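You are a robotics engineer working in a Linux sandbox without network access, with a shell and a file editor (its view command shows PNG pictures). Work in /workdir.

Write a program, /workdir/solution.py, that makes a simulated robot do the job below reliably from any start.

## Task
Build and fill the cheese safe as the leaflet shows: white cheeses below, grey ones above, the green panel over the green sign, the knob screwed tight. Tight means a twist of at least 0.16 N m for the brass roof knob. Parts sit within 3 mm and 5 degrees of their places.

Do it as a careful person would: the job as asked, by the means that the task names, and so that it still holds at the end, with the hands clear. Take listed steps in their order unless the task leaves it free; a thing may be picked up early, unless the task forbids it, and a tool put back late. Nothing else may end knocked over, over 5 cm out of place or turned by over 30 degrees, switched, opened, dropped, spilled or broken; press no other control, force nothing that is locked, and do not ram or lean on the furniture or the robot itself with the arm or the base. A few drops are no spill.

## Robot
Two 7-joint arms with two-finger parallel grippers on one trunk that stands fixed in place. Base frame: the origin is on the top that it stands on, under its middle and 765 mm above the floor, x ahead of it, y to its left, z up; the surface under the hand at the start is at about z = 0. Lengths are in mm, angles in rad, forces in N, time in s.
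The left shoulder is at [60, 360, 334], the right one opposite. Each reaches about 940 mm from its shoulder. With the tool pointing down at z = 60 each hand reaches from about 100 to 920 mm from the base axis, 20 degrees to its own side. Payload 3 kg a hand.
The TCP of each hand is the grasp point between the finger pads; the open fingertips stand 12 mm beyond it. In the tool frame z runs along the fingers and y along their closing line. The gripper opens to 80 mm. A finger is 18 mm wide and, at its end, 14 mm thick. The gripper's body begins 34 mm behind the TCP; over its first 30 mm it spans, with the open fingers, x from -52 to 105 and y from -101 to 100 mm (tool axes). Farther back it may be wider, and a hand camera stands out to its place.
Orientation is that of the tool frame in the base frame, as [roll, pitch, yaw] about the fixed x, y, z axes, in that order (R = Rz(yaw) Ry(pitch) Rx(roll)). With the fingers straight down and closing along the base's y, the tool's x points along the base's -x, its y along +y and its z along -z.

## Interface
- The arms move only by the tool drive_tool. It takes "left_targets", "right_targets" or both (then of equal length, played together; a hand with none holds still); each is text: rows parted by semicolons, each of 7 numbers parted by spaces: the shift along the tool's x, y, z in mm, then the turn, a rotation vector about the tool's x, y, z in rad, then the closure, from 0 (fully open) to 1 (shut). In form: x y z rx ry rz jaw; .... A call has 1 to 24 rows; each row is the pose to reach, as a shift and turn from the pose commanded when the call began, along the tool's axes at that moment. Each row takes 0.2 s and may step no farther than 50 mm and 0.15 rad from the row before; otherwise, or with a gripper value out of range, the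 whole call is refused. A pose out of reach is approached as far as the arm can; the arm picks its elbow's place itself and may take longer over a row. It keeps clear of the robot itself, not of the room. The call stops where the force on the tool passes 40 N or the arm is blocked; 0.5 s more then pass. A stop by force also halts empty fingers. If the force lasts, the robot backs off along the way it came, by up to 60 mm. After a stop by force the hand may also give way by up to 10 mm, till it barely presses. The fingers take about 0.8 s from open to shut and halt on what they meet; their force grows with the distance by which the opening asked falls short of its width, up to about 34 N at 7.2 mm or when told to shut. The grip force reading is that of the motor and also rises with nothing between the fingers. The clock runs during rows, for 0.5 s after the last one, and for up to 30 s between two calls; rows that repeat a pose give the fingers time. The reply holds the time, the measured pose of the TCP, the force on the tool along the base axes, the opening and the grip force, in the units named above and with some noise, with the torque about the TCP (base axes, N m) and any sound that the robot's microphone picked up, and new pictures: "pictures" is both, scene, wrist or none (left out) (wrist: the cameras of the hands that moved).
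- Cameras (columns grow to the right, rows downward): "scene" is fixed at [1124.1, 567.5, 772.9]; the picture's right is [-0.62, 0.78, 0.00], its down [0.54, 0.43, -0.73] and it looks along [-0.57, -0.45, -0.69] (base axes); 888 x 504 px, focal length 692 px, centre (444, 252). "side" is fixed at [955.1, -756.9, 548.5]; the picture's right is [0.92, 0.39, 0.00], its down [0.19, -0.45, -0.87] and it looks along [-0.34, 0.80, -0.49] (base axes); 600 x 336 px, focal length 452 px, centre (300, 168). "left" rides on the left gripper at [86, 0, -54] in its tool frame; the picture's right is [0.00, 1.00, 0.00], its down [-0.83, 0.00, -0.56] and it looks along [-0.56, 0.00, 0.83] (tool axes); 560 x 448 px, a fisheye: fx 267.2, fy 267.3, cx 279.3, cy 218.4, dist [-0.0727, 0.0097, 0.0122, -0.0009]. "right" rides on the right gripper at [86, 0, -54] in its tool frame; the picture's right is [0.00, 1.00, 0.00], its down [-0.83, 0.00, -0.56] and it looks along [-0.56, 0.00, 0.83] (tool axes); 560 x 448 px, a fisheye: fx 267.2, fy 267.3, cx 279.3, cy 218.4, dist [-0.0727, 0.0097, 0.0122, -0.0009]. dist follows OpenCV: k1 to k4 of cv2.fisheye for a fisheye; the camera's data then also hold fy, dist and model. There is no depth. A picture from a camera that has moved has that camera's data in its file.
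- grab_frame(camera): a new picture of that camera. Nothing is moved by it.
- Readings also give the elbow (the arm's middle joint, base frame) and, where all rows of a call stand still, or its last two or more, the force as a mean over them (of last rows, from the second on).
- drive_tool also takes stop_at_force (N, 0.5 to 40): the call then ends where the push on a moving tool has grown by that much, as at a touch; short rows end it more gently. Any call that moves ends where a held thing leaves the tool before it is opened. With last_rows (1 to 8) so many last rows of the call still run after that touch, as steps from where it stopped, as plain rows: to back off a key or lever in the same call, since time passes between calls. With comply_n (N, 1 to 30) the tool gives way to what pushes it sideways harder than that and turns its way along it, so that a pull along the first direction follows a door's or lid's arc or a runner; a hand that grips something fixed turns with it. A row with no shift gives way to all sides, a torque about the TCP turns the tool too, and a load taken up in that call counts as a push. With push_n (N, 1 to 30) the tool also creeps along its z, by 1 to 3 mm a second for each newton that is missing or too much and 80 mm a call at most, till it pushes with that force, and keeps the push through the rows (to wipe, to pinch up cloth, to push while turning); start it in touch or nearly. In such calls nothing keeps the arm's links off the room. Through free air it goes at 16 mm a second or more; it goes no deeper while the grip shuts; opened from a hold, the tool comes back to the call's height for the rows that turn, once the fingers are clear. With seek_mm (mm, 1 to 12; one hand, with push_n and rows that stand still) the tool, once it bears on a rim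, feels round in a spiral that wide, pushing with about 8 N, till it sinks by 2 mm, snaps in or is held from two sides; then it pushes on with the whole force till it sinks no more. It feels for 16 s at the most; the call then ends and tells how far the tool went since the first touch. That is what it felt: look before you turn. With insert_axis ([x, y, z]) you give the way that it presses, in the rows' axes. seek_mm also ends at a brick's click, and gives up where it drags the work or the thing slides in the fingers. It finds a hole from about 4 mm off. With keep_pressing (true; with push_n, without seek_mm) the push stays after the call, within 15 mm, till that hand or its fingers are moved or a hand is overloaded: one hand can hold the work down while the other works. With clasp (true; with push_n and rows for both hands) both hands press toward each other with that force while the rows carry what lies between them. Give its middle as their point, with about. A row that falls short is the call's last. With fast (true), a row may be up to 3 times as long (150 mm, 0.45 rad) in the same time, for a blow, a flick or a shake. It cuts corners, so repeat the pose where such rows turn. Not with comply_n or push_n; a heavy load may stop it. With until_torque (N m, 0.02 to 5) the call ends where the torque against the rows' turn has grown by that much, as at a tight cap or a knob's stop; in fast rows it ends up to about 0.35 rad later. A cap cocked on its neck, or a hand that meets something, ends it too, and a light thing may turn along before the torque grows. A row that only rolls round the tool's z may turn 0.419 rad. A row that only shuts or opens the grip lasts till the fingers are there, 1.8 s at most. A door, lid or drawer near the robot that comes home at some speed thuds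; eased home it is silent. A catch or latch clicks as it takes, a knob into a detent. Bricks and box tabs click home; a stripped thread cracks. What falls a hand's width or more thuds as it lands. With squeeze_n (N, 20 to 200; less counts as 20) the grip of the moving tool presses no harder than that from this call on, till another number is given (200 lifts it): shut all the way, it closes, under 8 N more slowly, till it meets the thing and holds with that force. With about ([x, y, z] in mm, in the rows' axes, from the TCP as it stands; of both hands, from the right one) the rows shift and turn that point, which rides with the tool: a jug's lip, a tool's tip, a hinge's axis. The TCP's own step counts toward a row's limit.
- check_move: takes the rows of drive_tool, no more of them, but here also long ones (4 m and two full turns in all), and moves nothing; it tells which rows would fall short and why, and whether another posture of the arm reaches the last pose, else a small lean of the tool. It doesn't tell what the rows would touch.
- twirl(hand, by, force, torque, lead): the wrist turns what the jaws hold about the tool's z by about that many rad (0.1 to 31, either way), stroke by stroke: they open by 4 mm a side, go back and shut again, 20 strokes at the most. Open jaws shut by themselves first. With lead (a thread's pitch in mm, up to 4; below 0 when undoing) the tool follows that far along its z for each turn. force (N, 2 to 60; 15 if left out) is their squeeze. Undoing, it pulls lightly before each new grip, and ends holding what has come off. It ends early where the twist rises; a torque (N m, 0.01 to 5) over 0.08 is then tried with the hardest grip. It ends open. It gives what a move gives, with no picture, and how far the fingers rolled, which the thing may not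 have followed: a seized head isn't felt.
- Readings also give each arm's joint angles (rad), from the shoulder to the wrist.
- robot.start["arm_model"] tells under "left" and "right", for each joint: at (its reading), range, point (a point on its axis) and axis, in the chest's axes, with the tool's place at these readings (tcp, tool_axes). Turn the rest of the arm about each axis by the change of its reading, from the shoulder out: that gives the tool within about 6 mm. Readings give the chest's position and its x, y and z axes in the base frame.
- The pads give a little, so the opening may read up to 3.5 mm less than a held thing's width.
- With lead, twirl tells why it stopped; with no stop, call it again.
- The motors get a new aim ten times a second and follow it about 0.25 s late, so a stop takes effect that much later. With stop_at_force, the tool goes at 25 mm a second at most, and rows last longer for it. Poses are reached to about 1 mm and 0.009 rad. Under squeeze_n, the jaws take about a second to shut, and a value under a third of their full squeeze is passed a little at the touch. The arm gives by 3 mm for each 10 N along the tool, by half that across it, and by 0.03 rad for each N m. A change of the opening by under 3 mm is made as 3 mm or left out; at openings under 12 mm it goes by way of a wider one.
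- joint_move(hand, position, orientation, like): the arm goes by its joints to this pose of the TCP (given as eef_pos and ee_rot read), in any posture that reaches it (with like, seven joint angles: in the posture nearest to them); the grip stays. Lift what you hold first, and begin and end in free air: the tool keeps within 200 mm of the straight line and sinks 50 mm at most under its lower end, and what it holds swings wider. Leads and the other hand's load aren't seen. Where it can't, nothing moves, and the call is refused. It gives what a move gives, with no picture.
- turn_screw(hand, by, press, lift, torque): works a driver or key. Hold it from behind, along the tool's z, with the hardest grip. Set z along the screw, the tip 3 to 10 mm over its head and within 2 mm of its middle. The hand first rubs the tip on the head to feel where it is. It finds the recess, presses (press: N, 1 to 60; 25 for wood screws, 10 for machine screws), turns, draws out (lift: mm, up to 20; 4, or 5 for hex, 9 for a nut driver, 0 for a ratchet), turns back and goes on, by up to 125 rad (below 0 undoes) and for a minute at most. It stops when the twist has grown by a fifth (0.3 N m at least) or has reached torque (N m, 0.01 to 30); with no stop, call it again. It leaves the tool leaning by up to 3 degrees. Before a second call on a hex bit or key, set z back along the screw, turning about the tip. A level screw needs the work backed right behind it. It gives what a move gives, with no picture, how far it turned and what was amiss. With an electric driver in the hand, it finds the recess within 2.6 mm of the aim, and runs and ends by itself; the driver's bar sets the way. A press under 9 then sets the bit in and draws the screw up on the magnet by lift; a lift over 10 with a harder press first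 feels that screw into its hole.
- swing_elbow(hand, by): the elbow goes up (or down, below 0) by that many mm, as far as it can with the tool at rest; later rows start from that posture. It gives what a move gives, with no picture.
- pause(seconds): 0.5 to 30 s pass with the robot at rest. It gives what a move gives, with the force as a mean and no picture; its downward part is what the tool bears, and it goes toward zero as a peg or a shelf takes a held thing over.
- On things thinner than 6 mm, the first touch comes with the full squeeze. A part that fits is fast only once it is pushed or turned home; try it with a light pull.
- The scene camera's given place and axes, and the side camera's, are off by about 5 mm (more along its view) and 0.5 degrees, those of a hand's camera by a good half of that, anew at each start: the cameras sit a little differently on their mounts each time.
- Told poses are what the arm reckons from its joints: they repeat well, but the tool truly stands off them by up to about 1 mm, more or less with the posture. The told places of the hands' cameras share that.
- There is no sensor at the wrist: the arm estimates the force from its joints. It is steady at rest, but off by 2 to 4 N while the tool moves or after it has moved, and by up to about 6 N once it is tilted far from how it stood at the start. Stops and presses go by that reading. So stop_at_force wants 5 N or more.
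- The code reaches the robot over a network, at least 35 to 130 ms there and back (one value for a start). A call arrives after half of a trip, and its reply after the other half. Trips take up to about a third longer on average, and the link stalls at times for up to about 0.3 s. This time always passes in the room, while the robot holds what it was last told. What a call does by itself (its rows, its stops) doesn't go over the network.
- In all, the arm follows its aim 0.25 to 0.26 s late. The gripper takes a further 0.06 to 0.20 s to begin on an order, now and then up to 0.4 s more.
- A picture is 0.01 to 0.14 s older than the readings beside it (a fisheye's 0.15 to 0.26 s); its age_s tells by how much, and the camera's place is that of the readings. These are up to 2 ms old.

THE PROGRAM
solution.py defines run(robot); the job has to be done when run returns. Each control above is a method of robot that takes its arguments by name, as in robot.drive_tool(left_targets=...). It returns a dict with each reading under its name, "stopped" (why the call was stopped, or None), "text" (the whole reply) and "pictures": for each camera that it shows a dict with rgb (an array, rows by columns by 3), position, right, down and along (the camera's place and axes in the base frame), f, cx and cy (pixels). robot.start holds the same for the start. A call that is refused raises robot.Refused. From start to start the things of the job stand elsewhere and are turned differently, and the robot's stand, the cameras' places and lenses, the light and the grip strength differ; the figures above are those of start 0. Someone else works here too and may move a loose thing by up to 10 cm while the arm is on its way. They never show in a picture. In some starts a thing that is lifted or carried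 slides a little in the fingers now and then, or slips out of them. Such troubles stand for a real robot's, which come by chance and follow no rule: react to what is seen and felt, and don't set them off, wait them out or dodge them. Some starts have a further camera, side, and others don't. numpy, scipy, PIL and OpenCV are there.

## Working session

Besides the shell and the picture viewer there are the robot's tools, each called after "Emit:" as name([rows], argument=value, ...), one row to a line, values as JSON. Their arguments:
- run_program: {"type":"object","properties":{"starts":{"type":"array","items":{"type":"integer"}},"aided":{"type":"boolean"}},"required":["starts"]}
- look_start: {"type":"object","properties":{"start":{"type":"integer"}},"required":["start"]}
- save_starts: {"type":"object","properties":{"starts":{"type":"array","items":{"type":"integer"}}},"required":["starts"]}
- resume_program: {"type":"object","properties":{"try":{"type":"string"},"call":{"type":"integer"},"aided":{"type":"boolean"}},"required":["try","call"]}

Start 0 reads:
clock: 0.0
left_eef_pos: [548.5, 371.2, 263.7]
left_ee_rot: [3.141, 0.0, 3.14]
left_wrist_force: [0.0, 0.0, 0.0]
left_wrist_torque: [0.0, 0.0, 0.0]
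left_opening: 80.1
left_finger_force: 0.0
left_joint angles: [-0.038, -0.087, 0.016, 2.361, 0.002, 0.867, -0.024]
left_elbow: [114.2, 361.1, 655.8]
right_eef_pos: [631.4, -145.1, 323.6]
right_ee_rot: [3.142, 0.0, -3.141]
right_wrist_force: [0.0, 0.0, 0.0]
right_wrist_torque: [0.0, 0.0, 0.0]
right_opening: 80.1
right_finger_force: 0.1
right_joint angles: [0.267, 0.195, 0.099, 1.84, -0.021, 1.108, 0.375]
right_elbow: [195.0, -314.9, 627.8]
chest position: [0.1, -0.0, 334.1]
chest axes: [[1.0, 0.0, 0.0], [0.0, 1.0, 0.0], [0.0, 0.0, 1.0]]
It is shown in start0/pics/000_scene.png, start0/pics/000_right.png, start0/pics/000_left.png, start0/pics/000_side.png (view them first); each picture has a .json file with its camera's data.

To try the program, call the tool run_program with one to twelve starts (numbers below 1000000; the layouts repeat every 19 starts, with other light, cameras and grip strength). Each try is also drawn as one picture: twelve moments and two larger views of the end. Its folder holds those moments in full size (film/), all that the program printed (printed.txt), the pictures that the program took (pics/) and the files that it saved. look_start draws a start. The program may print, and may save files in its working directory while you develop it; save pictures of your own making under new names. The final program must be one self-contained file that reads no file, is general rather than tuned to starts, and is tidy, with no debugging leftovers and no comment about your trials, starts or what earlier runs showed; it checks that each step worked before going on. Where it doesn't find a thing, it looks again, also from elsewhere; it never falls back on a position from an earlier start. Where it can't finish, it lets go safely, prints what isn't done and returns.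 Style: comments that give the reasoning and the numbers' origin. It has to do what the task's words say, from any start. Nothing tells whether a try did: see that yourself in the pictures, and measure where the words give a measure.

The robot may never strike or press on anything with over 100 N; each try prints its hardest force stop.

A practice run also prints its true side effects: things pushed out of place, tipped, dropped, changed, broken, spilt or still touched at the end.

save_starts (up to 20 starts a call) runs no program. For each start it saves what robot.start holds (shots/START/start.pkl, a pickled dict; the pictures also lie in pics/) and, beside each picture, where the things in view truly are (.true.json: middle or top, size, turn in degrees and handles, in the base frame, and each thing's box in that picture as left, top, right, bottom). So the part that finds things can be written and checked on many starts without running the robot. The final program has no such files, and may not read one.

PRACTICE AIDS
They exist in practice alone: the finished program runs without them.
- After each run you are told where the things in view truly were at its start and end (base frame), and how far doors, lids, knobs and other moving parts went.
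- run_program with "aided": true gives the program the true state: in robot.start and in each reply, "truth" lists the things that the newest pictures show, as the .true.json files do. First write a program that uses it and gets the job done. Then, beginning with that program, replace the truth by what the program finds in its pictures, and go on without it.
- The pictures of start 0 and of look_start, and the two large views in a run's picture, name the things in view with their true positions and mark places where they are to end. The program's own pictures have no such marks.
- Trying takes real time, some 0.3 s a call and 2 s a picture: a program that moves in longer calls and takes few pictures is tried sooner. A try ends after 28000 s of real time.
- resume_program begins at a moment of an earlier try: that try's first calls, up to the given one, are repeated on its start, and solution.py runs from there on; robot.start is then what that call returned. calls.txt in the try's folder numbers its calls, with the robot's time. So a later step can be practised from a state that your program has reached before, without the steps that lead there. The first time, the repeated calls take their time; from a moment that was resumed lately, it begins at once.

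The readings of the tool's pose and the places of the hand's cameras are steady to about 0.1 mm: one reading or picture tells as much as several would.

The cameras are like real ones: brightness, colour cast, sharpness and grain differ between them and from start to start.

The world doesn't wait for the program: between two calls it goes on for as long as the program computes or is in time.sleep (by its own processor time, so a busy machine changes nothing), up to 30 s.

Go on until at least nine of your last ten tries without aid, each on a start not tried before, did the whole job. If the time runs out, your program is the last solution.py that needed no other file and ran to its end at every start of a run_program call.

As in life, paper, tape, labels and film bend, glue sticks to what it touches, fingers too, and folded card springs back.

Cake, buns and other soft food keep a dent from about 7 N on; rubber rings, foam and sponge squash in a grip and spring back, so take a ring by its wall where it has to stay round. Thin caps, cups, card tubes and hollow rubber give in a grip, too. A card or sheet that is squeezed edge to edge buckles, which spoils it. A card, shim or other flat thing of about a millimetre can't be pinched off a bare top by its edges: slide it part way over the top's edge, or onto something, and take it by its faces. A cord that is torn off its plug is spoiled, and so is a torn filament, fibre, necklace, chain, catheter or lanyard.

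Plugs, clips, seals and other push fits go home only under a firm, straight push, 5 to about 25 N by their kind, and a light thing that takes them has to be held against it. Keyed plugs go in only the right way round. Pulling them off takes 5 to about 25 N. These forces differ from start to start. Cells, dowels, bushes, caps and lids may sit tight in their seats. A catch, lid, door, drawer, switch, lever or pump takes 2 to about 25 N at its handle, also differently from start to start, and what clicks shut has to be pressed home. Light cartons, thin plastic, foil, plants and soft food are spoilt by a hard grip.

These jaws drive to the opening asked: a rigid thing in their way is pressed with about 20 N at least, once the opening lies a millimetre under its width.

```bash
cd /workdir; ls -laR . | head -60; nproc; free -g; python3 -c "import cv2, numpy, scipy; print(cv2.__version__, numpy.__version__, scipy.__version__)"
```

```text
.:
total 16
drwxr-xr-x  4 agent agent 4096 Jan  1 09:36 .
drwxr-xr-x 22 root  root  4096 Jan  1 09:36 ..
drwxr-xr-x  2 agent agent 4096 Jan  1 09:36 pics
drwxr-xr-x  3 agent agent 4096 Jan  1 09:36 start0

./pics:
total 8
drwxr-xr-x 2 agent agent 4096 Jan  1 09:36 .
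drwxr-xr-x 4 agent agent 4096 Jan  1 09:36 ..

./start0:
total 12
drwxr-xr-x 3 agent agent 4096 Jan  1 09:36 .
drwxr-xr-x 4 agent agent 4096 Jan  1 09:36 ..
drwxr-xr-x 2 agent agent 4096 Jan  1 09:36 pics

./start0/pics:
total 1876
drwxr-xr-x 2 agent agent   4096 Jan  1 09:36 .
drwxr-xr-x 3 agent agent   4096 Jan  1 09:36 ..
-rw-r--r-- 1 agent agent    269 Jan  1  1970 000_left.json
-rw-r--r-- 1 agent agent 347052 Jan  1  1970 000_left.png
-rw-r--r-- 1 agent agent    269 Jan  1  1970 000_right.json
-rw-r--r-- 1 agent agent 396975 Jan  1  1970 000_right.png
-rw-r--r-- 1 agent agent    196 Jan  1  1970 000_scene.json
-rw-r--r-- 1 agent agent 805925 Jan  1  1970 000_scene.png
-rw-r--r-- 1 agent agent    194 Jan  1  1970 000_side.json
-rw-r--r-- 1 agent agent 340186 Jan  1  1970 000_side.png
2
               total        used        free      shared  buff/cache   available
Mem:               3           0           3           0           0           3
Swap:              0           0           0
4.12.0 2.3.5 1.16.1
```

View /workdir/start0/pics/000_scene.png

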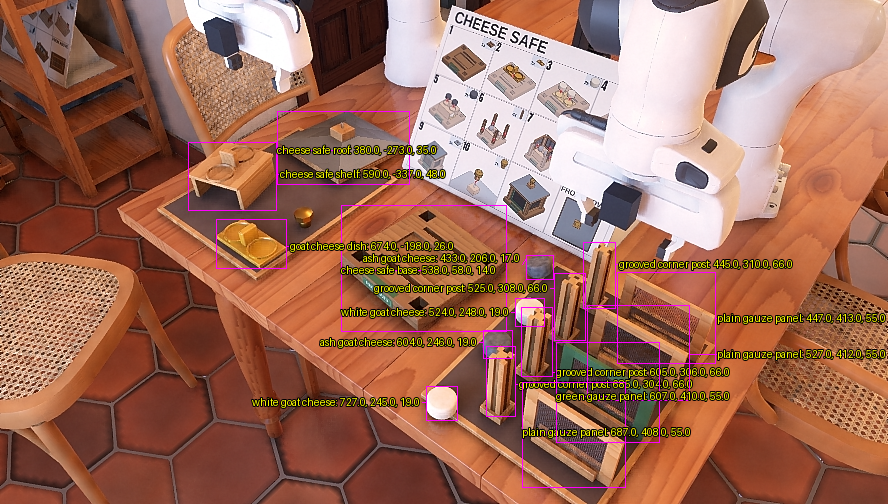

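View /workdir/start0/pics/000_right.png

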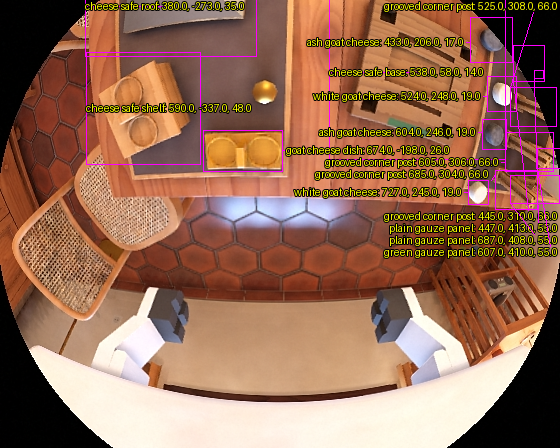

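View /workdir/start0/pics/000_left.png

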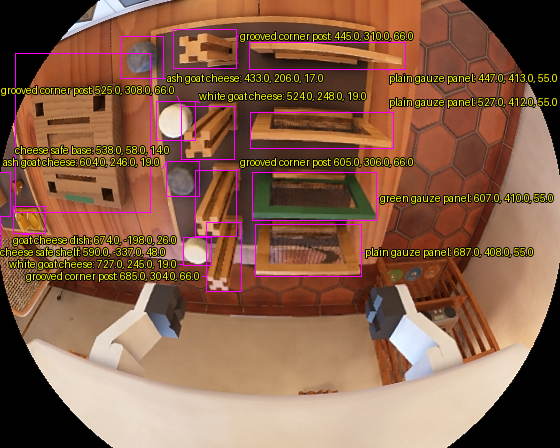

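View /workdir/start0/pics/000_side.png

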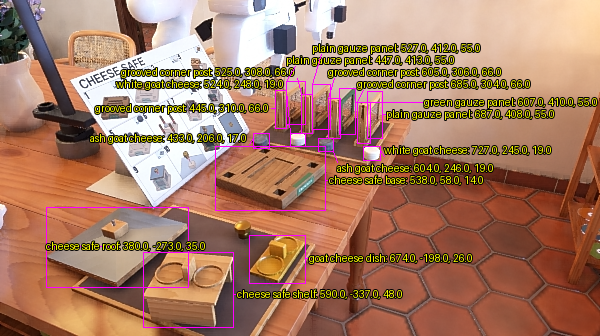

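Emit:
save_starts(starts=[0,1,2,3,4,5,6,7,8,9,10,11,12,13,14,15,16,17,18])

```text
shots/0: start.pkl, pics/000_scene.true.json, pics/000_right.true.json, pics/000_left.true.json, pics/000_side.true.json
shots/1: start.pkl, pics/000_scene.true.json, pics/000_right.true.json, pics/000_left.true.json, pics/000_side.true.json
shots/2: start.pkl, pics/000_scene.true.json, pics/000_right.true.json, pics/000_left.true.json, pics/000_side.true.json
shots/3: start.pkl, pics/000_scene.true.json, pics/000_right.true.json, pics/000_left.true.json, pics/000_side.true.json
shots/4: start.pkl, pics/000_scene.true.json, pics/000_right.true.json, pics/000_left.true.json, pics/000_side.true.json
shots/5: start.pkl, pics/000_scene.true.json, pics/000_right.true.json, pics/000_left.true.json, pics/000_side.true.json
shots/6: start.pkl, pics/000_scene.true.json, pics/000_right.true.json, pics/000_left.true.json, pics/000_side.true.json
shots/7: start.pkl, pics/000_scene.true.json, pics/000_right.true.json, pics/000_left.true.json, pics/000_side.true.json
shots/8: start.pkl, pics/000_scene.true.json, pics/000_right.true.json, pics/000_left.true.json, pics/000_side.true.json
shots/9: start.pkl, pics/000_scene.true.json, pics/000_right.true.json, pics/000_left.true.json, pics/000_side.true.json
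shots/10: start.pkl, pics/000_scene.true.json, pics/000_right.true.json, pics/000_left.true.json, pics/000_side.true.json
shots/11: start.pkl, pics/000_scene.true.json, pics/000_right.true.json, pics/000_left.true.json, pics/000_side.true.json
shots/12: start.pkl, pics/000_scene.true.json, pics/000_right.true.json, pics/000_left.true.json, pics/000_side.true.json
shots/13: start.pkl, pics/000_scene.true.json, pics/000_right.true.json, pics/000_left.true.json, pics/000_side.true.json
start 14: the simulator could not run this start; take another
shots/15: start.pkl, pics/000_scene.true.json, pics/000_right.true.json, pics/000_left.true.json, pics/000_side.true.json
shots/16: start.pkl, pics/000_scene.true.json, pics/000_right.true.json, pics/000_left.true.json, pics/000_side.true.json
shots/17: start.pkl, pics/000_scene.true.json, pics/000_right.true.json, pics/000_left.true.json, pics/000_side.true.json
shots/18: start.pkl, pics/000_scene.true.json, pics/000_right.true.json, pics/000_left.true.json, pics/000_side.true.json
```

```bash
cd /workdir; cat start0/pics/*.json
```

```text
{"position": [463.4, 371.5, 318.6], "right": [0.0025, 1.0, 0.0026], "down": [0.8262, -0.0035, 0.5634], "along": [0.5634, 0.0008, -0.8262], "f": 267.2, "cx": 279.3, "cy": 218.4, "fy": 267.3, "dist": [-0.0727, 0.0097, 0.0122, -0.0009], "model": "fisheye", "age_s": 0.256}{"position": [544.2, -145.3, 378.4], "right": [0.0024, 1.0, 0.0029], "down": [0.8263, -0.0037, 0.5633], "along": [0.5633, 0.001, -0.8263], "f": 267.2, "cx": 279.3, "cy": 218.4, "fy": 267.3, "dist": [-0.0727, 0.0097, 0.0122, -0.0009], "model": "fisheye", "age_s": 0.217}{"position": [1124.1, 567.5, 772.9], "right": [-0.6218, 0.7832, 0.0], "down": [0.5379, 0.4271, -0.7268], "along": [-0.5692, -0.4519, -0.6868], "f": 692.4, "cx": 444.0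, "cy": 252.0, "age_s": 0.047}{"position": [955.1, -756.9, 548.5], "right": [0.9228, 0.3854, 0.0], "down": [0.1899, -0.4547, -0.8701], "along": [-0.3353, 0.8029, -0.4928], "f": 452.2, "cx": 300.0, "cy": 168.0, "age_s": 0.05}
```

```bash
cd /workdir; ls shots/0 shots/0/pics; cat shots/0/pics/000_scene.true.json | python3 -c "
import json,sys
d=json.load(sys.stdin)
print(type(d))
for t in (d if isinstance(d,list) else d.items()): print(t)
"; python3 -c "
import pickle
s=pickle.load(open('shots/0/start.pkl','rb'))
for k,v in s.items():
    if k=='pictures': print(k,{a:{kk:(vv if kk!='rgb' else vv.shape) for kk,vv in b.items()} for a,b in v.items()})
    else: print(k,v)
"
```

```text
shots/0:
pics
start.pkl

shots/0/pics:
000_left.json
000_left.png
000_left.true.json
000_right.json
000_right.png
000_right.true.json
000_scene.json
000_scene.png
000_scene.true.json
000_side.json
000_side.png
000_side.true.json
<class 'dict'>
('time_s', 0.0)
('things', [{'name': 'cheese safe base', 'centre': [538.0, 58.0, 14.0], 'size': [186.0, 186.0, 28.0], 'yaw': 81.0, 'tilt': 0, 'foot_top_z': [0.0, 28.0], 'box': [341, 205, 506, 331]}, {'name': 'goat cheese dish', 'centre': [674.0, -198.0, 26.0], 'size': [112.0, 56.0, 36.0], 'yaw': 89.0, 'tilt': 0, 'foot_top_z': [8.0, 44.0], 'box': [216, 219, 286, 268]}, {'name': 'cheese safe shelf', 'centre': [590.0, -337.0, 48.0], 'size': [110.0, 102.0, 79.0], 'yaw': 15.0, 'tilt': 0, 'foot_top_z': [8.0, 87.0], 'box': [188, 142, 276, 210]}, {'name': 'white goat cheese', 'centre': [727.0, 245.0, 19.0], 'size': [40.0, 40.0, 22.0], 'yaw': -154.0, 'tilt': 0, 'foot_top_z': [8.0, 30.0], 'box': [426, 386, 457, 420]}, {'name': 'white goat cheese', 'centre': [524.0, 248.0, 19.0], 'size': [40.0, 40.0, 22.0], 'yaw': 89.0, 'tilt': 0, 'foot_top_z': [8.0, 30.0], 'box':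 [515, 298, 544, 326]}, {'name': 'ash goat cheese', 'centre': [604.0, 246.0, 19.0], 'size': [40.0, 40.0, 22.0], 'yaw': 89.0, 'tilt': 0, 'foot_top_z': [8.0, 30.0], 'box': [483, 330, 512, 358]}, {'name': 'ash goat cheese', 'centre': [433.0, 206.0, 17.0], 'size': [40.0, 40.0, 22.0], 'yaw': -44.0, 'tilt': 21, 'foot_top_z': [-4.0, 37.0], 'box': [526, 255, 553, 279]}, {'name': 'grooved corner post', 'centre': [685.0, 304.0, 66.0], 'size': [22.0, 22.0, 115.0], 'yaw': 89.0, 'tilt': 0, 'foot_top_z': [8.0, 123.0], 'box': [486, 346, 515, 416]}, {'name': 'grooved corner post', 'centre': [605.0, 306.0, 66.0], 'size': [22.0, 22.0, 115.0], 'yaw': 89.0, 'tilt': 0, 'foot_top_z': [8.0, 123.0], 'box': [521, 307, 552, 376]}, {'name': 'grooved corner post', 'centre': [525.0, 308.0, 66.0], 'size': [22.0, 22.0, 115.0], 'yaw': 89.0, 'tilt': 0, 'foot_top_z': [8.0, 123.0], 'box': [554, 273, 585, 340]}, {'name': 'grooved corner post', 'centre': [445.0, 310.0, 66.0], 'size': [22.0, 22.0, 115.0], 'yaw': 89.0, 'tilt': 0, 'foot_top_z': [8.0, 123.0], 'box': [583, 242, 615, 308]}, {'name': 'plain gauze panel', 'centre': [447.0, 413.0, 55.0], 'size': [127.0, 6.0, 94.0], 'yaw': 89.0, 'tilt': 0, 'foot_top_z': [8.0, 102.0], 'box': [617, 272, 715, 363]}, {'name': 'plain gauze panel', 'centre': [527.0, 412.0, 55.0], 'size': [127.0, 6.0, 94.0], 'yaw': 89.0, 'tilt': 0, 'foot_top_z': [8.0, 102.0], 'box': [587, 305, 689, 400]}, {'name': 'plain gauze panel', 'centre': [687.0, 408.0, 55.0], 'size': [127.0, 6.0, 94.0], 'yaw': 89.0, 'tilt': 0, 'foot_top_z': [8.0, 102.0], 'box': [522, 382, 625, 487]}, {'name': 'green gauze panel', 'centre': [607.0, 410.0, 55.0], 'size': [127.0, 6.0, 94.0], 'yaw': 89.0, 'tilt': 0, 'foot_top_z': [8.0, 102.0], 'box': [556, 342, 659, 442]}, {'name': 'cheese safe roof', 'centre': [380.0, -273.0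, 35.0], 'size': [178.0, 178.0, 55.0], 'yaw': -4.0, 'tilt': 5, 'foot_top_z': [0.0, 70.0], 'box': [277, 111, 409, 184]}])
stopped None
text clock: 0.0
left_eef_pos: [548.5, 371.2, 263.7]
left_ee_rot: [3.141, 0.0, 3.14]
left_wrist_force: [0.0, 0.0, 0.0]
left_wrist_torque: [0.0, 0.0, 0.0]
left_opening: 80.1
left_finger_force: 0.0
left_joint angles: [-0.038, -0.087, 0.016, 2.361, 0.002, 0.867, -0.024]
left_elbow: [114.2, 361.1, 655.8]
right_eef_pos: [631.4, -145.1, 323.6]
right_ee_rot: [3.142, 0.0, -3.141]
right_wrist_force: [0.0, 0.0, 0.0]
right_wrist_torque: [0.0, 0.0, 0.0]
right_opening: 80.1
right_finger_force: 0.1
right_joint angles: [0.267, 0.195, 0.099, 1.84, -0.021, 1.108, 0.375]
right_elbow: [195.0, -314.9, 627.8]
chest position: [0.1, -0.0, 334.1]
chest axes: [[1.0, 0.0, 0.0], [0.0, 1.0, 0.0], [0.0, 0.0, 1.0]]
clock 0.0
left_eef_pos [548.5, 371.2, 263.7]
left_ee_rot [3.141, 0.0, 3.14]
left_wrist_force [0.0, 0.0, 0.0]
left_wrist_torque [0.0, 0.0, 0.0]
left_opening 80.1
left_finger_force 0.0
left_joint angles [-0.038, -0.087, 0.016, 2.361, 0.002, 0.867, -0.024]
left_elbow [114.2, 361.1, 655.8]
right_eef_pos [631.4, -145.1, 323.6]
right_ee_rot [3.142, 0.0, -3.141]
right_wrist_force [0.0, 0.0, 0.0]
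right_wrist_torque [0.0, 0.0, 0.0]
right_opening 80.1
right_finger_force 0.1
right_joint angles [0.267, 0.195, 0.099, 1.84, -0.021, 1.108, 0.375]
right_elbow [195.0, -314.9, 627.8]
chest position [0.1, -0.0, 334.1]
chest axes [[1.0, 0.0, 0.0], [0.0, 1.0, 0.0], [0.0, 0.0, 1.0]]
pictures {'scene': {'position': array([1124.1,  567.5,  772.9]), 'right': array([-0.6218,  0.7832,  0.    ]), 'down': array([ 0.5379,  0.4271, -0.7268]), 'along': array([-0.5692, -0.4519, -0.6868]), 'f': 692.4, 'cx': 444.0, 'cy': 252.0, 'age_s': 0.047, 'rgb': (504, 888, 3)}, 'right': {'position': array([ 544.2, -145.3,  378.4]), 'right': array([0.0024, 1.    , 0.0029]), 'down': array([ 0.8263, -0.0037,  0.5633]), 'along': array([ 0.5633,  0.001 , -0.8263]), 'f': 267.2, 'cx': 279.3, 'cy': 218.4, 'fy': 267.3, 'dist': array([-0.0727,  0.0097,  0.0122, -0.0009]), 'model': 'fisheye', 'age_s': 0.217, 'rgb': (448, 560, 3)}, 'left': {'position': array([463.4, 371.5, 318.6]), 'right': array([0.0025, 1.    , 0.0026]), 'down': array([ 0.8262, -0.0035,  0.5634]), 'along': array([ 5.634e-01,  8.000e-04, -8.262e-01]), 'f': 267.2, 'cx': 279.3, 'cy': 218.4, 'fy': 267.3, 'dist': array([-0.0727,  0.0097,  0.0122, -0.0009]), 'model': 'fisheye', 'age_s': 0.256, 'rgb': (448, 560, 3)}, 'side': {'position': array([ 955.1, -756.9,  548.5]), 'right': array([0.9228, 0.3854, 0.    ]), 'down': array([ 0.1899, -0.4547, -0.8701]), 'along': array([-0.3353,  0.8029, -0.4928]), 'f': 452.2, 'cx': 300.0, 'cy': 168.0, 'age_s': 0.05, 'rgb': (336, 600, 3)}}
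arm_model {'left': {'at': [-0.0391, -0.08796, 0.01606, 2.36213, 0.00175, 0.86708, -0.02513], 'range': [[-2.86234, 2.86234], [-1.72788, 1.72788], [-2.86234, 2.86234], [0.10472, 3.03687], [-2.86234, 2.86234], [-0.57596, 3.12414], [-3.64774, 2.07694]], 'point': [[60.0, 360.0, 0.0], [60.0, 360.0, 0.0], [32.2, 358.9, 314.8], [114.4, 360.8, 322.1], [460.5, 369.0, 136.7], [460.5, 369.0, 136.7], [548.6, 371.2, 29.7]], 'axis': [[0.0, 0.0, -1.0], [-0.039, 0.9992, 0.0], [0.0879, 0.0034, -0.9961], [-0.0231, 0.9997, 0.0014], [-0.7625, -0.0185, 0.6467], [-0.0242, 0.9997, 0.0001], [-0.0006, -0.0001, 1.0]], 'slides': [False, False, False, False, False, False, False], 'tcp': [548.6, 371.2, -70.3], 'tool_axes': [[-1.0, 0.0009, -0.0006], [0.0009, 1.0, 0.0001], [0.0006, 0.0001, -1.0]]}, 'right': {'at': [0.26738, 0.19513, 0.09931, 1.83923, -0.02112, 1.10794, 0.37507], 'range': [[-2.86234, 2.86234], [-1.72788, 1.72788], [-2.86234, 2.86234], [0.10472, 3.03687], [-2.86234, 2.86234], [-0.57596, 3.12414], [-3.64774, 2.07694]], 'point': [[60.0, -360.0, 0.0], [60.0, -360.0, 0.0], [119.1, -343.8, 310.0], [194.6, -314.6, 294.1], [549.4, -177.2, 196.6], [549.4, -177.2, 196.6], [631.3, -144.9, 89.6]], 'axis': [[0.0, 0.0, 1.0], [-0.2642, 0.9645, 0.0], [0.187, 0.0512, 0.981], [-0.3567, 0.934, 0.0192], [0.833, 0.3273, -0.4462], [-0.3656, 0.9308, 0.0003], [0.0003, 0.0005, -1.0]], 'slides': [False, False, False, False, False, False, False], 'tcp': [631.3, -144.9, -10.4], 'tool_axes': [[-1.0, 0.0008, -0.0003], [0.0008, 1.0, 0.0005], [0.0003, 0.0005, -1.0]]}}
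```

```bash
cd /workdir; mkdir -p tmp; python3 -c "
import cv2
im=cv2.imread('shots/0/pics/000_scene.png')
c=im[0:260,390:630]
cv2.imwrite('tmp/a.png',cv2.resize(c,None,fx=4,fy=4,interpolation=cv2.INTER_CUBIC))
cv2.imwrite('tmp/b.png',cv2.resize(im,None,fx=2,fy=2,interpolation=cv2.INTER_CUBIC))
"
```

```text
(no output)
```

View /workdir/tmp/a.png

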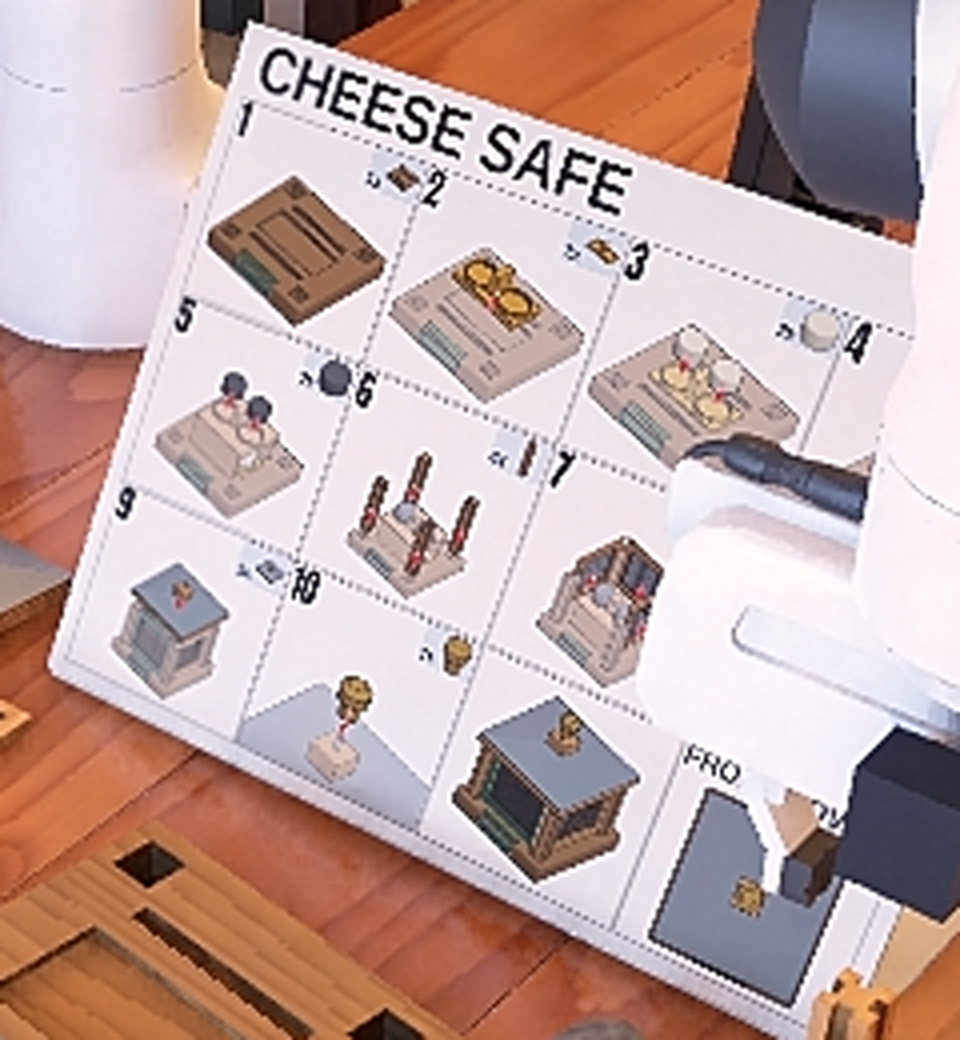

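View /workdir/tmp/b.png

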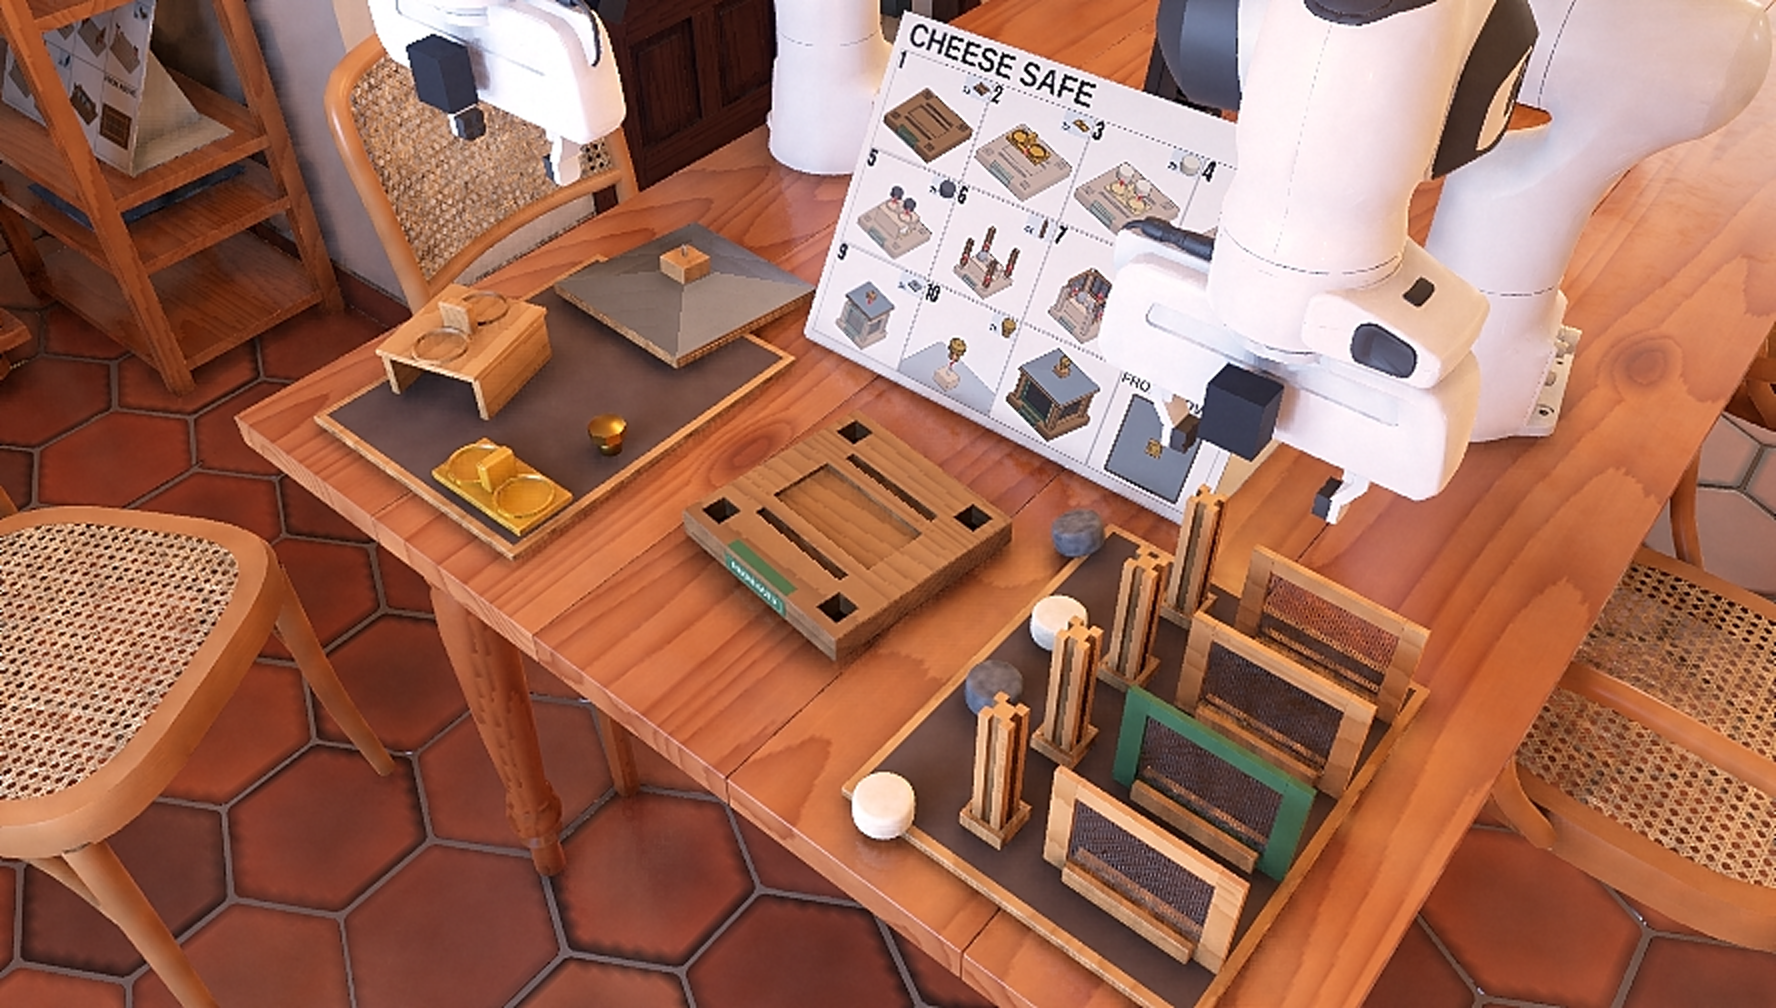

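```bash
cd /workdir; python3 -c "
import cv2, numpy as np, os
ids=[i for i in range(19) if os.path.exists(f'shots/{i}/start.pkl')]
for k in range(3):
    ims=[]
    for i in ids[k*6:k*6+6]:
        im=cv2.imread(f'shots/{i}/pics/000_scene.png')
        im=cv2.resize(im,(888,504))
        cv2.putText(im,str(i),(10,30),0,1,(0,255,0),2)
        ims.append(im)
    g=np.vstack([np.hstack(ims[j*2:j*2+2]) for j in range(3)])
    cv2.imwrite(f'tmp/g{k}.png',g)
"
python3 - <<'E'
import json,glob,os,pickle
for i in range(19):
    if not os.path.exists(f'/workdir/shots/{i}/start.pkl'): continue
    s=pickle.load(open(f'/workdir/shots/{i}/start.pkl','rb'))
    th={}
    for f in glob.glob(f'/workdir/shots/{i}/pics/*.true.json'):
        for t in json.load(open(f))['things']:
            th[(t['name'],tuple(t['centre']))]=t
    print('==',i,s['left_eef_pos'],s['right_eef_pos'],s['pictures']['scene']['position'],s['pictures']['scene']['rgb'].shape,s['pictures']['scene']['f'], s['pictures']['left']['f'], s['pictures']['left'].get('model'))
    short={'cheese safe base':'base','goat cheese dish':'dish','cheese safe shelf':'shelf','white goat cheese':'W','ash goat cheese':'A','grooved corner post':'P','plain gauze panel':'pan','green gauze panel':'GRN','cheese safe roof':'roof'}
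    print('; '.join(f"{short.get(t['name'],t['name'])} {int(t['centre'][0])},{int(t['centre'][1])},{int(t['centre'][2])} y{int(t['yaw'])}"+(f" t{t['tilt']}" if t['tilt'] else '') for k,t in sorted(th.items())))
E
```

```text
== 0 [548.5, 371.2, 263.7] [631.4, -145.1, 323.6] [1124.1  567.5  772.9] (504, 888, 3) 692.4 267.2 fisheye
A 433,206,17 y-44 t21; A 604,246,19 y89; base 538,58,14 y81; roof 380,-273,35 y-4 t5; shelf 590,-337,48 y15; dish 674,-198,26 y89; GRN 607,410,55 y89; P 445,310,66 y89; P 525,308,66 y89; P 605,306,66 y89; P 685,304,66 y89; pan 447,413,55 y89; pan 527,412,55 y89; pan 687,408,55 y89; W 524,248,19 y89; W 727,245,19 y-154
== 1 [514.1, 361.1, 278.8] [549.2, -89.2, 293.6] [1068.2 -652.   770.1] (504, 888, 3) 593.1 267.2 fisheye
A 292,391,11 y98; A 617,247,19 y92; base 492,5,14 y86; roof 471,-344,36 y76; shelf 653,-337,48 y89; dish 674,-198,26 y89; GRN 612,411,55 y92; P 455,302,66 y92; P 535,305,66 y92; P 615,307,66 y92; P 695,310,66 y92; pan 452,406,55 y92; pan 532,408,55 y92; pan 692,414,55 y92; W 537,245,19 y92; W 697,250,19 y92
== 2 [532.0, 415.6, 304.7] [652.3, -103.0, 294.0] [1019.1  718.9  690. ] (504, 888, 3) 662.4 267.2 fisheye
A 354,313,11 y-162; A 604,246,19 y89; base 517,66,14 y95; roof 436,-278,36 y84; shelf 653,-337,48 y89; dish 674,-198,26 y89; GRN 607,410,55 y89; P 445,310,66 y89; P 525,308,66 y89; P 605,306,66 y89; P 685,304,66 y89; pan 447,413,55 y89; pan 527,412,55 y89; pan 687,408,55 y89; W 524,248,19 y89; W 684,245,19 y89
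== 3 [487.0, 462.2, 269.6] [553.6, -85.2, 347.4] [1089.7  505.3  854. ] (504, 888, 3) 692.4 267.2 fisheye
A 247,400,11 y-89; A 554,246,19 y89; base 497,-5,14 y94; roof 434,-300,36 y89; shelf 603,-337,48 y89; dish 624,-198,26 y89; GRN 557,410,55 y89; P 395,309,66 y89; P 475,308,66 y89; P 555,306,66 y89; P 635,304,66 y89; pan 397,413,55 y89; pan 477,412,55 y89; pan 637,408,55 y89; W 487,250,19 y103; W 634,244,19 y89
== 4 [412.4, 440.8, 353.6] [541.8, -26.7, 263.7] [1160.  -640.7  662.7] (504, 888, 3) 590.5 267.2 fisheye
A 392,411,16 y-144 t18; A 604,246,19 y89; base 641,9,14 y87; roof 438,-299,36 y6; shelf 653,-337,48 y89; dish 674,-198,26 y89; GRN 607,410,55 y89; P 445,310,66 y89; P 525,308,66 y89; P 605,306,66 y89; P 685,304,66 y89; pan 447,413,55 y89; pan 527,412,55 y89; pan 687,408,55 y89; W 504,241,19 y101; W 732,444,19 y-92
== 5 [424.1, 295.9, 321.5] [605.0, -16.1, 256.7] [1106.   614.3  680.9] (504, 888, 3) 692.4 267.2 fisheye
A 358,224,19 y65; A 580,244,19 y-156; base 539,35,14 y67; roof 378,-292,36 y-112; shelf 603,-337,48 y89; dish 624,-198,26 y89; GRN 558,408,55 y90; P 399,303,66 y90; P 479,304,66 y90; P 559,304,66 y90; P 639,305,66 y90; pan 398,407,55 y90; pan 478,408,55 y90; pan 638,409,55 y90; W 480,244,19 y90; W 640,245,19 y90
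== 6 [505.1, 300.6, 244.4] [628.8, -109.3, 301.4] [ 319.5 -656.2  879. ] (504, 888, 3) 464.2 267.2 fisheye
A 358,205,19 y169; A 533,189,19 y-154; base 526,-6,14 y82; roof 434,-403,36 y-11; shelf 603,-387,48 y89; dish 646,-251,26 y-1; GRN 564,359,55 y86; P 398,266,66 y86; P 477,261,66 y86; P 557,255,66 y86; P 637,250,66 y86; pan 404,370,55 y86; pan 484,364,55 y86; pan 644,354,55 y86; W 473,201,19 y86; W 679,206,19 y-92
== 7 [553.5, 378.7, 255.8] [557.9, -47.8, 348.4] [ 1065.5 -1008.5   865.9] (504, 888, 3) 692.4 267.2 fisheye
A 384,388,16 y-128 t17; A 596,245,19 y88; base 539,-11,14 y87; roof 433,-341,34 y98 t3; shelf 653,-337,48 y89; dish 696,-203,26 y168; GRN 602,409,55 y88; P 439,311,66 y88; P 519,308,66 y88; P 598,305,66 y88; P 678,302,66 y88; pan 443,415,55 y88; pan 523,412,55 y88; pan 682,406,55 y88; W 516,248,19 y88; W 676,242,19 y88
== 8 [534.7, 406.2, 275.9] [621.7, -74.8, 258.2] [1108.   650.9  703.9] (504, 888, 3) 692.4 267.2 fisheye
A 340,319,11 y-173; A 604,246,19 y89; base 538,50,14 y95; roof 484,-300,36 y89; shelf 653,-337,48 y89; dish 648,-192,26 y-13; GRN 607,410,55 y89; P 445,310,66 y89; P 525,308,66 y89; P 605,306,66 y89; P 685,304,66 y89; pan 447,413,55 y89; pan 527,412,55 y89; pan 687,408,55 y89; W 524,248,19 y89; W 699,238,19 y-131
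== 9 [515.2, 382.7, 303.8] [555.7, -80.3, 351.3] [1163.8 -879.3  877.7] (504, 888, 3) 692.4 267.2 fisheye
A 353,207,17 y153 t20; A 554,246,19 y89; base 517,-12,14 y87; roof 337,-330,33 y-156 t4; shelf 603,-337,48 y89; dish 624,-198,26 y89; GRN 557,410,55 y89; P 395,310,66 y89; P 475,308,66 y89; P 555,306,66 y89; P 635,304,66 y89; pan 397,413,55 y89; pan 477,412,55 y89; pan 637,408,55 y89; W 474,248,19 y89; W 612,241,19 y82
== 10 [504.8, 442.9, 245.0] [559.2, -98.6, 270.0] [1022.7  715.3  724.2] (504, 888, 3) 645.0 267.2 fisheye
A 279,353,11 y-168; A 587,249,19 y-169; base 501,11,14 y79; roof 427,-316,36 y-30; shelf 660,-341,48 y89; dish 680,-201,26 y89; GRN 607,410,55 y89; P 445,310,66 y89; P 525,308,66 y89; P 605,306,66 y89; P 685,304,66 y89; pan 447,413,55 y89; pan 527,412,55 y89; pan 687,408,55 y89; W 524,248,19 y89; W 705,250,19 y57
== 11 [512.2, 435.3, 289.0] [670.7, -136.4, 253.6] [1022.4  693.4  762.5] (504, 888, 3) 671.6 267.2 fisheye
A 407,234,19 y-133; A 604,246,19 y89; base 553,27,14 y81; roof 465,-333,35 y-85; shelf 653,-337,48 y89; dish 674,-198,26 y89; GRN 607,410,55 y89; P 445,309,66 y89; P 525,308,66 y89; P 605,306,66 y89; P 685,304,66 y89; pan 447,413,55 y89; pan 527,412,55 y89; pan 687,408,55 y89; W 524,248,19 y89; W 704,241,19 y42
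== 12 [507.3, 396.5, 289.3] [549.9, -5.5, 265.6] [1088.4  485.   853.4] (504, 888, 3) 689.7 267.2 fisheye
A 490,418,19 y87; A 604,246,19 y89; base 506,34,14 y75; roof 410,-320,34 y143 t3; shelf 653,-337,48 y89; dish 685,-214,26 y173; GRN 607,410,55 y89; P 445,309,66 y89; P 525,308,66 y89; P 605,306,66 y89; P 685,304,66 y89; pan 447,413,55 y89; pan 527,412,55 y89; pan 687,408,55 y89; W 524,248,19 y89; W 684,244,19 y89
== 13 [515.3, 430.9, 305.4] [629.8, -14.9, 294.2] [1088.   674.9  673.1] (504, 888, 3) 692.4 267.2 fisheye
A 333,313,11 y33; A 604,246,19 y89; base 587,67,14 y75; roof 428,-306,36 y-102; shelf 653,-337,48 y89; dish 674,-198,26 y89; GRN 607,410,55 y89; P 445,309,66 y89; P 525,308,66 y89; P 605,306,66 y89; P 685,304,66 y89; pan 447,413,55 y89; pan 527,412,55 y89; pan 687,408,55 y89; W 511,250,19 y143; W 684,244,19 y89
== 15 [457.0, 380.0, 298.0] [485.0, 9.6, 350.8] [1068.4 -593.8 1244.7] (504, 888, 3) 659.0 267.2 fisheye
A 267,380,11 y-106; A 604,246,19 y89; base 494,70,14 y99; roof 478,-243,36 y-87; shelf 653,-337,48 y89; dish 730,-195,24 y-89 t13; GRN 607,410,55 y89; P 445,310,66 y89; P 525,308,66 y89; P 605,306,66 y89; P 685,304,66 y89; pan 447,413,55 y89; pan 527,412,55 y89; pan 687,408,55 y89; W 524,248,19 y89; W 684,245,19 y89
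== 16 [494.6, 454.8, 251.6] [533.6, -100.2, 316.7] [1012.2 -578.7  809.8] (504, 888, 3) 492.9 267.2 fisheye
A 287,360,11 y80; A 604,246,19 y89; base 592,46,14 y108; roof 417,-308,36 y-160; shelf 699,-343,48 y-179; dish 677,-192,26 y90; GRN 607,410,55 y89; P 445,310,66 y89; P 525,308,66 y89; P 605,306,66 y89; P 685,304,66 y89; pan 447,413,55 y89; pan 527,412,55 y89; pan 687,408,55 y89; W 524,248,19 y89; W 684,245,19 y89
== 17 [545.8, 391.6, 288.0] [636.7, -37.6, 243.8] [1255.3  865.8  972.4] (504, 888, 3) 692.4 267.2 fisheye
A 351,391,11 y-100; A 583,247,19 y-14; base 531,28,14 y114; roof 404,-345,34 y-88 t3; shelf 608,-305,48 y0; dish 647,-179,26 y6; GRN 607,410,55 y89; P 445,309,66 y89; P 525,308,66 y89; P 605,306,66 y89; P 685,304,66 y89; pan 447,413,55 y89; pan 527,412,55 y89; pan 687,408,55 y89; W 524,248,19 y89; W 684,244,19 y89
== 18 [524.9, 371.6, 284.4] [533.5, -99.9, 262.6] [1317.   770.9 1546.2] (504, 888, 3) 692.4 267.2 fisheye
A 270,340,11 y154; A 604,246,19 y89; base 519,52,14 y104; roof 394,-326,34 y40 t3; shelf 632,-337,48 y-1; dish 674,-198,26 y89; GRN 607,410,55 y89; P 445,310,66 y89; P 525,308,66 y89; P 605,306,66 y89; P 685,304,66 y89; pan 447,413,55 y89; pan 527,412,55 y89; pan 687,408,55 y89; W 524,248,19 y89; W 684,245,19 y89
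```

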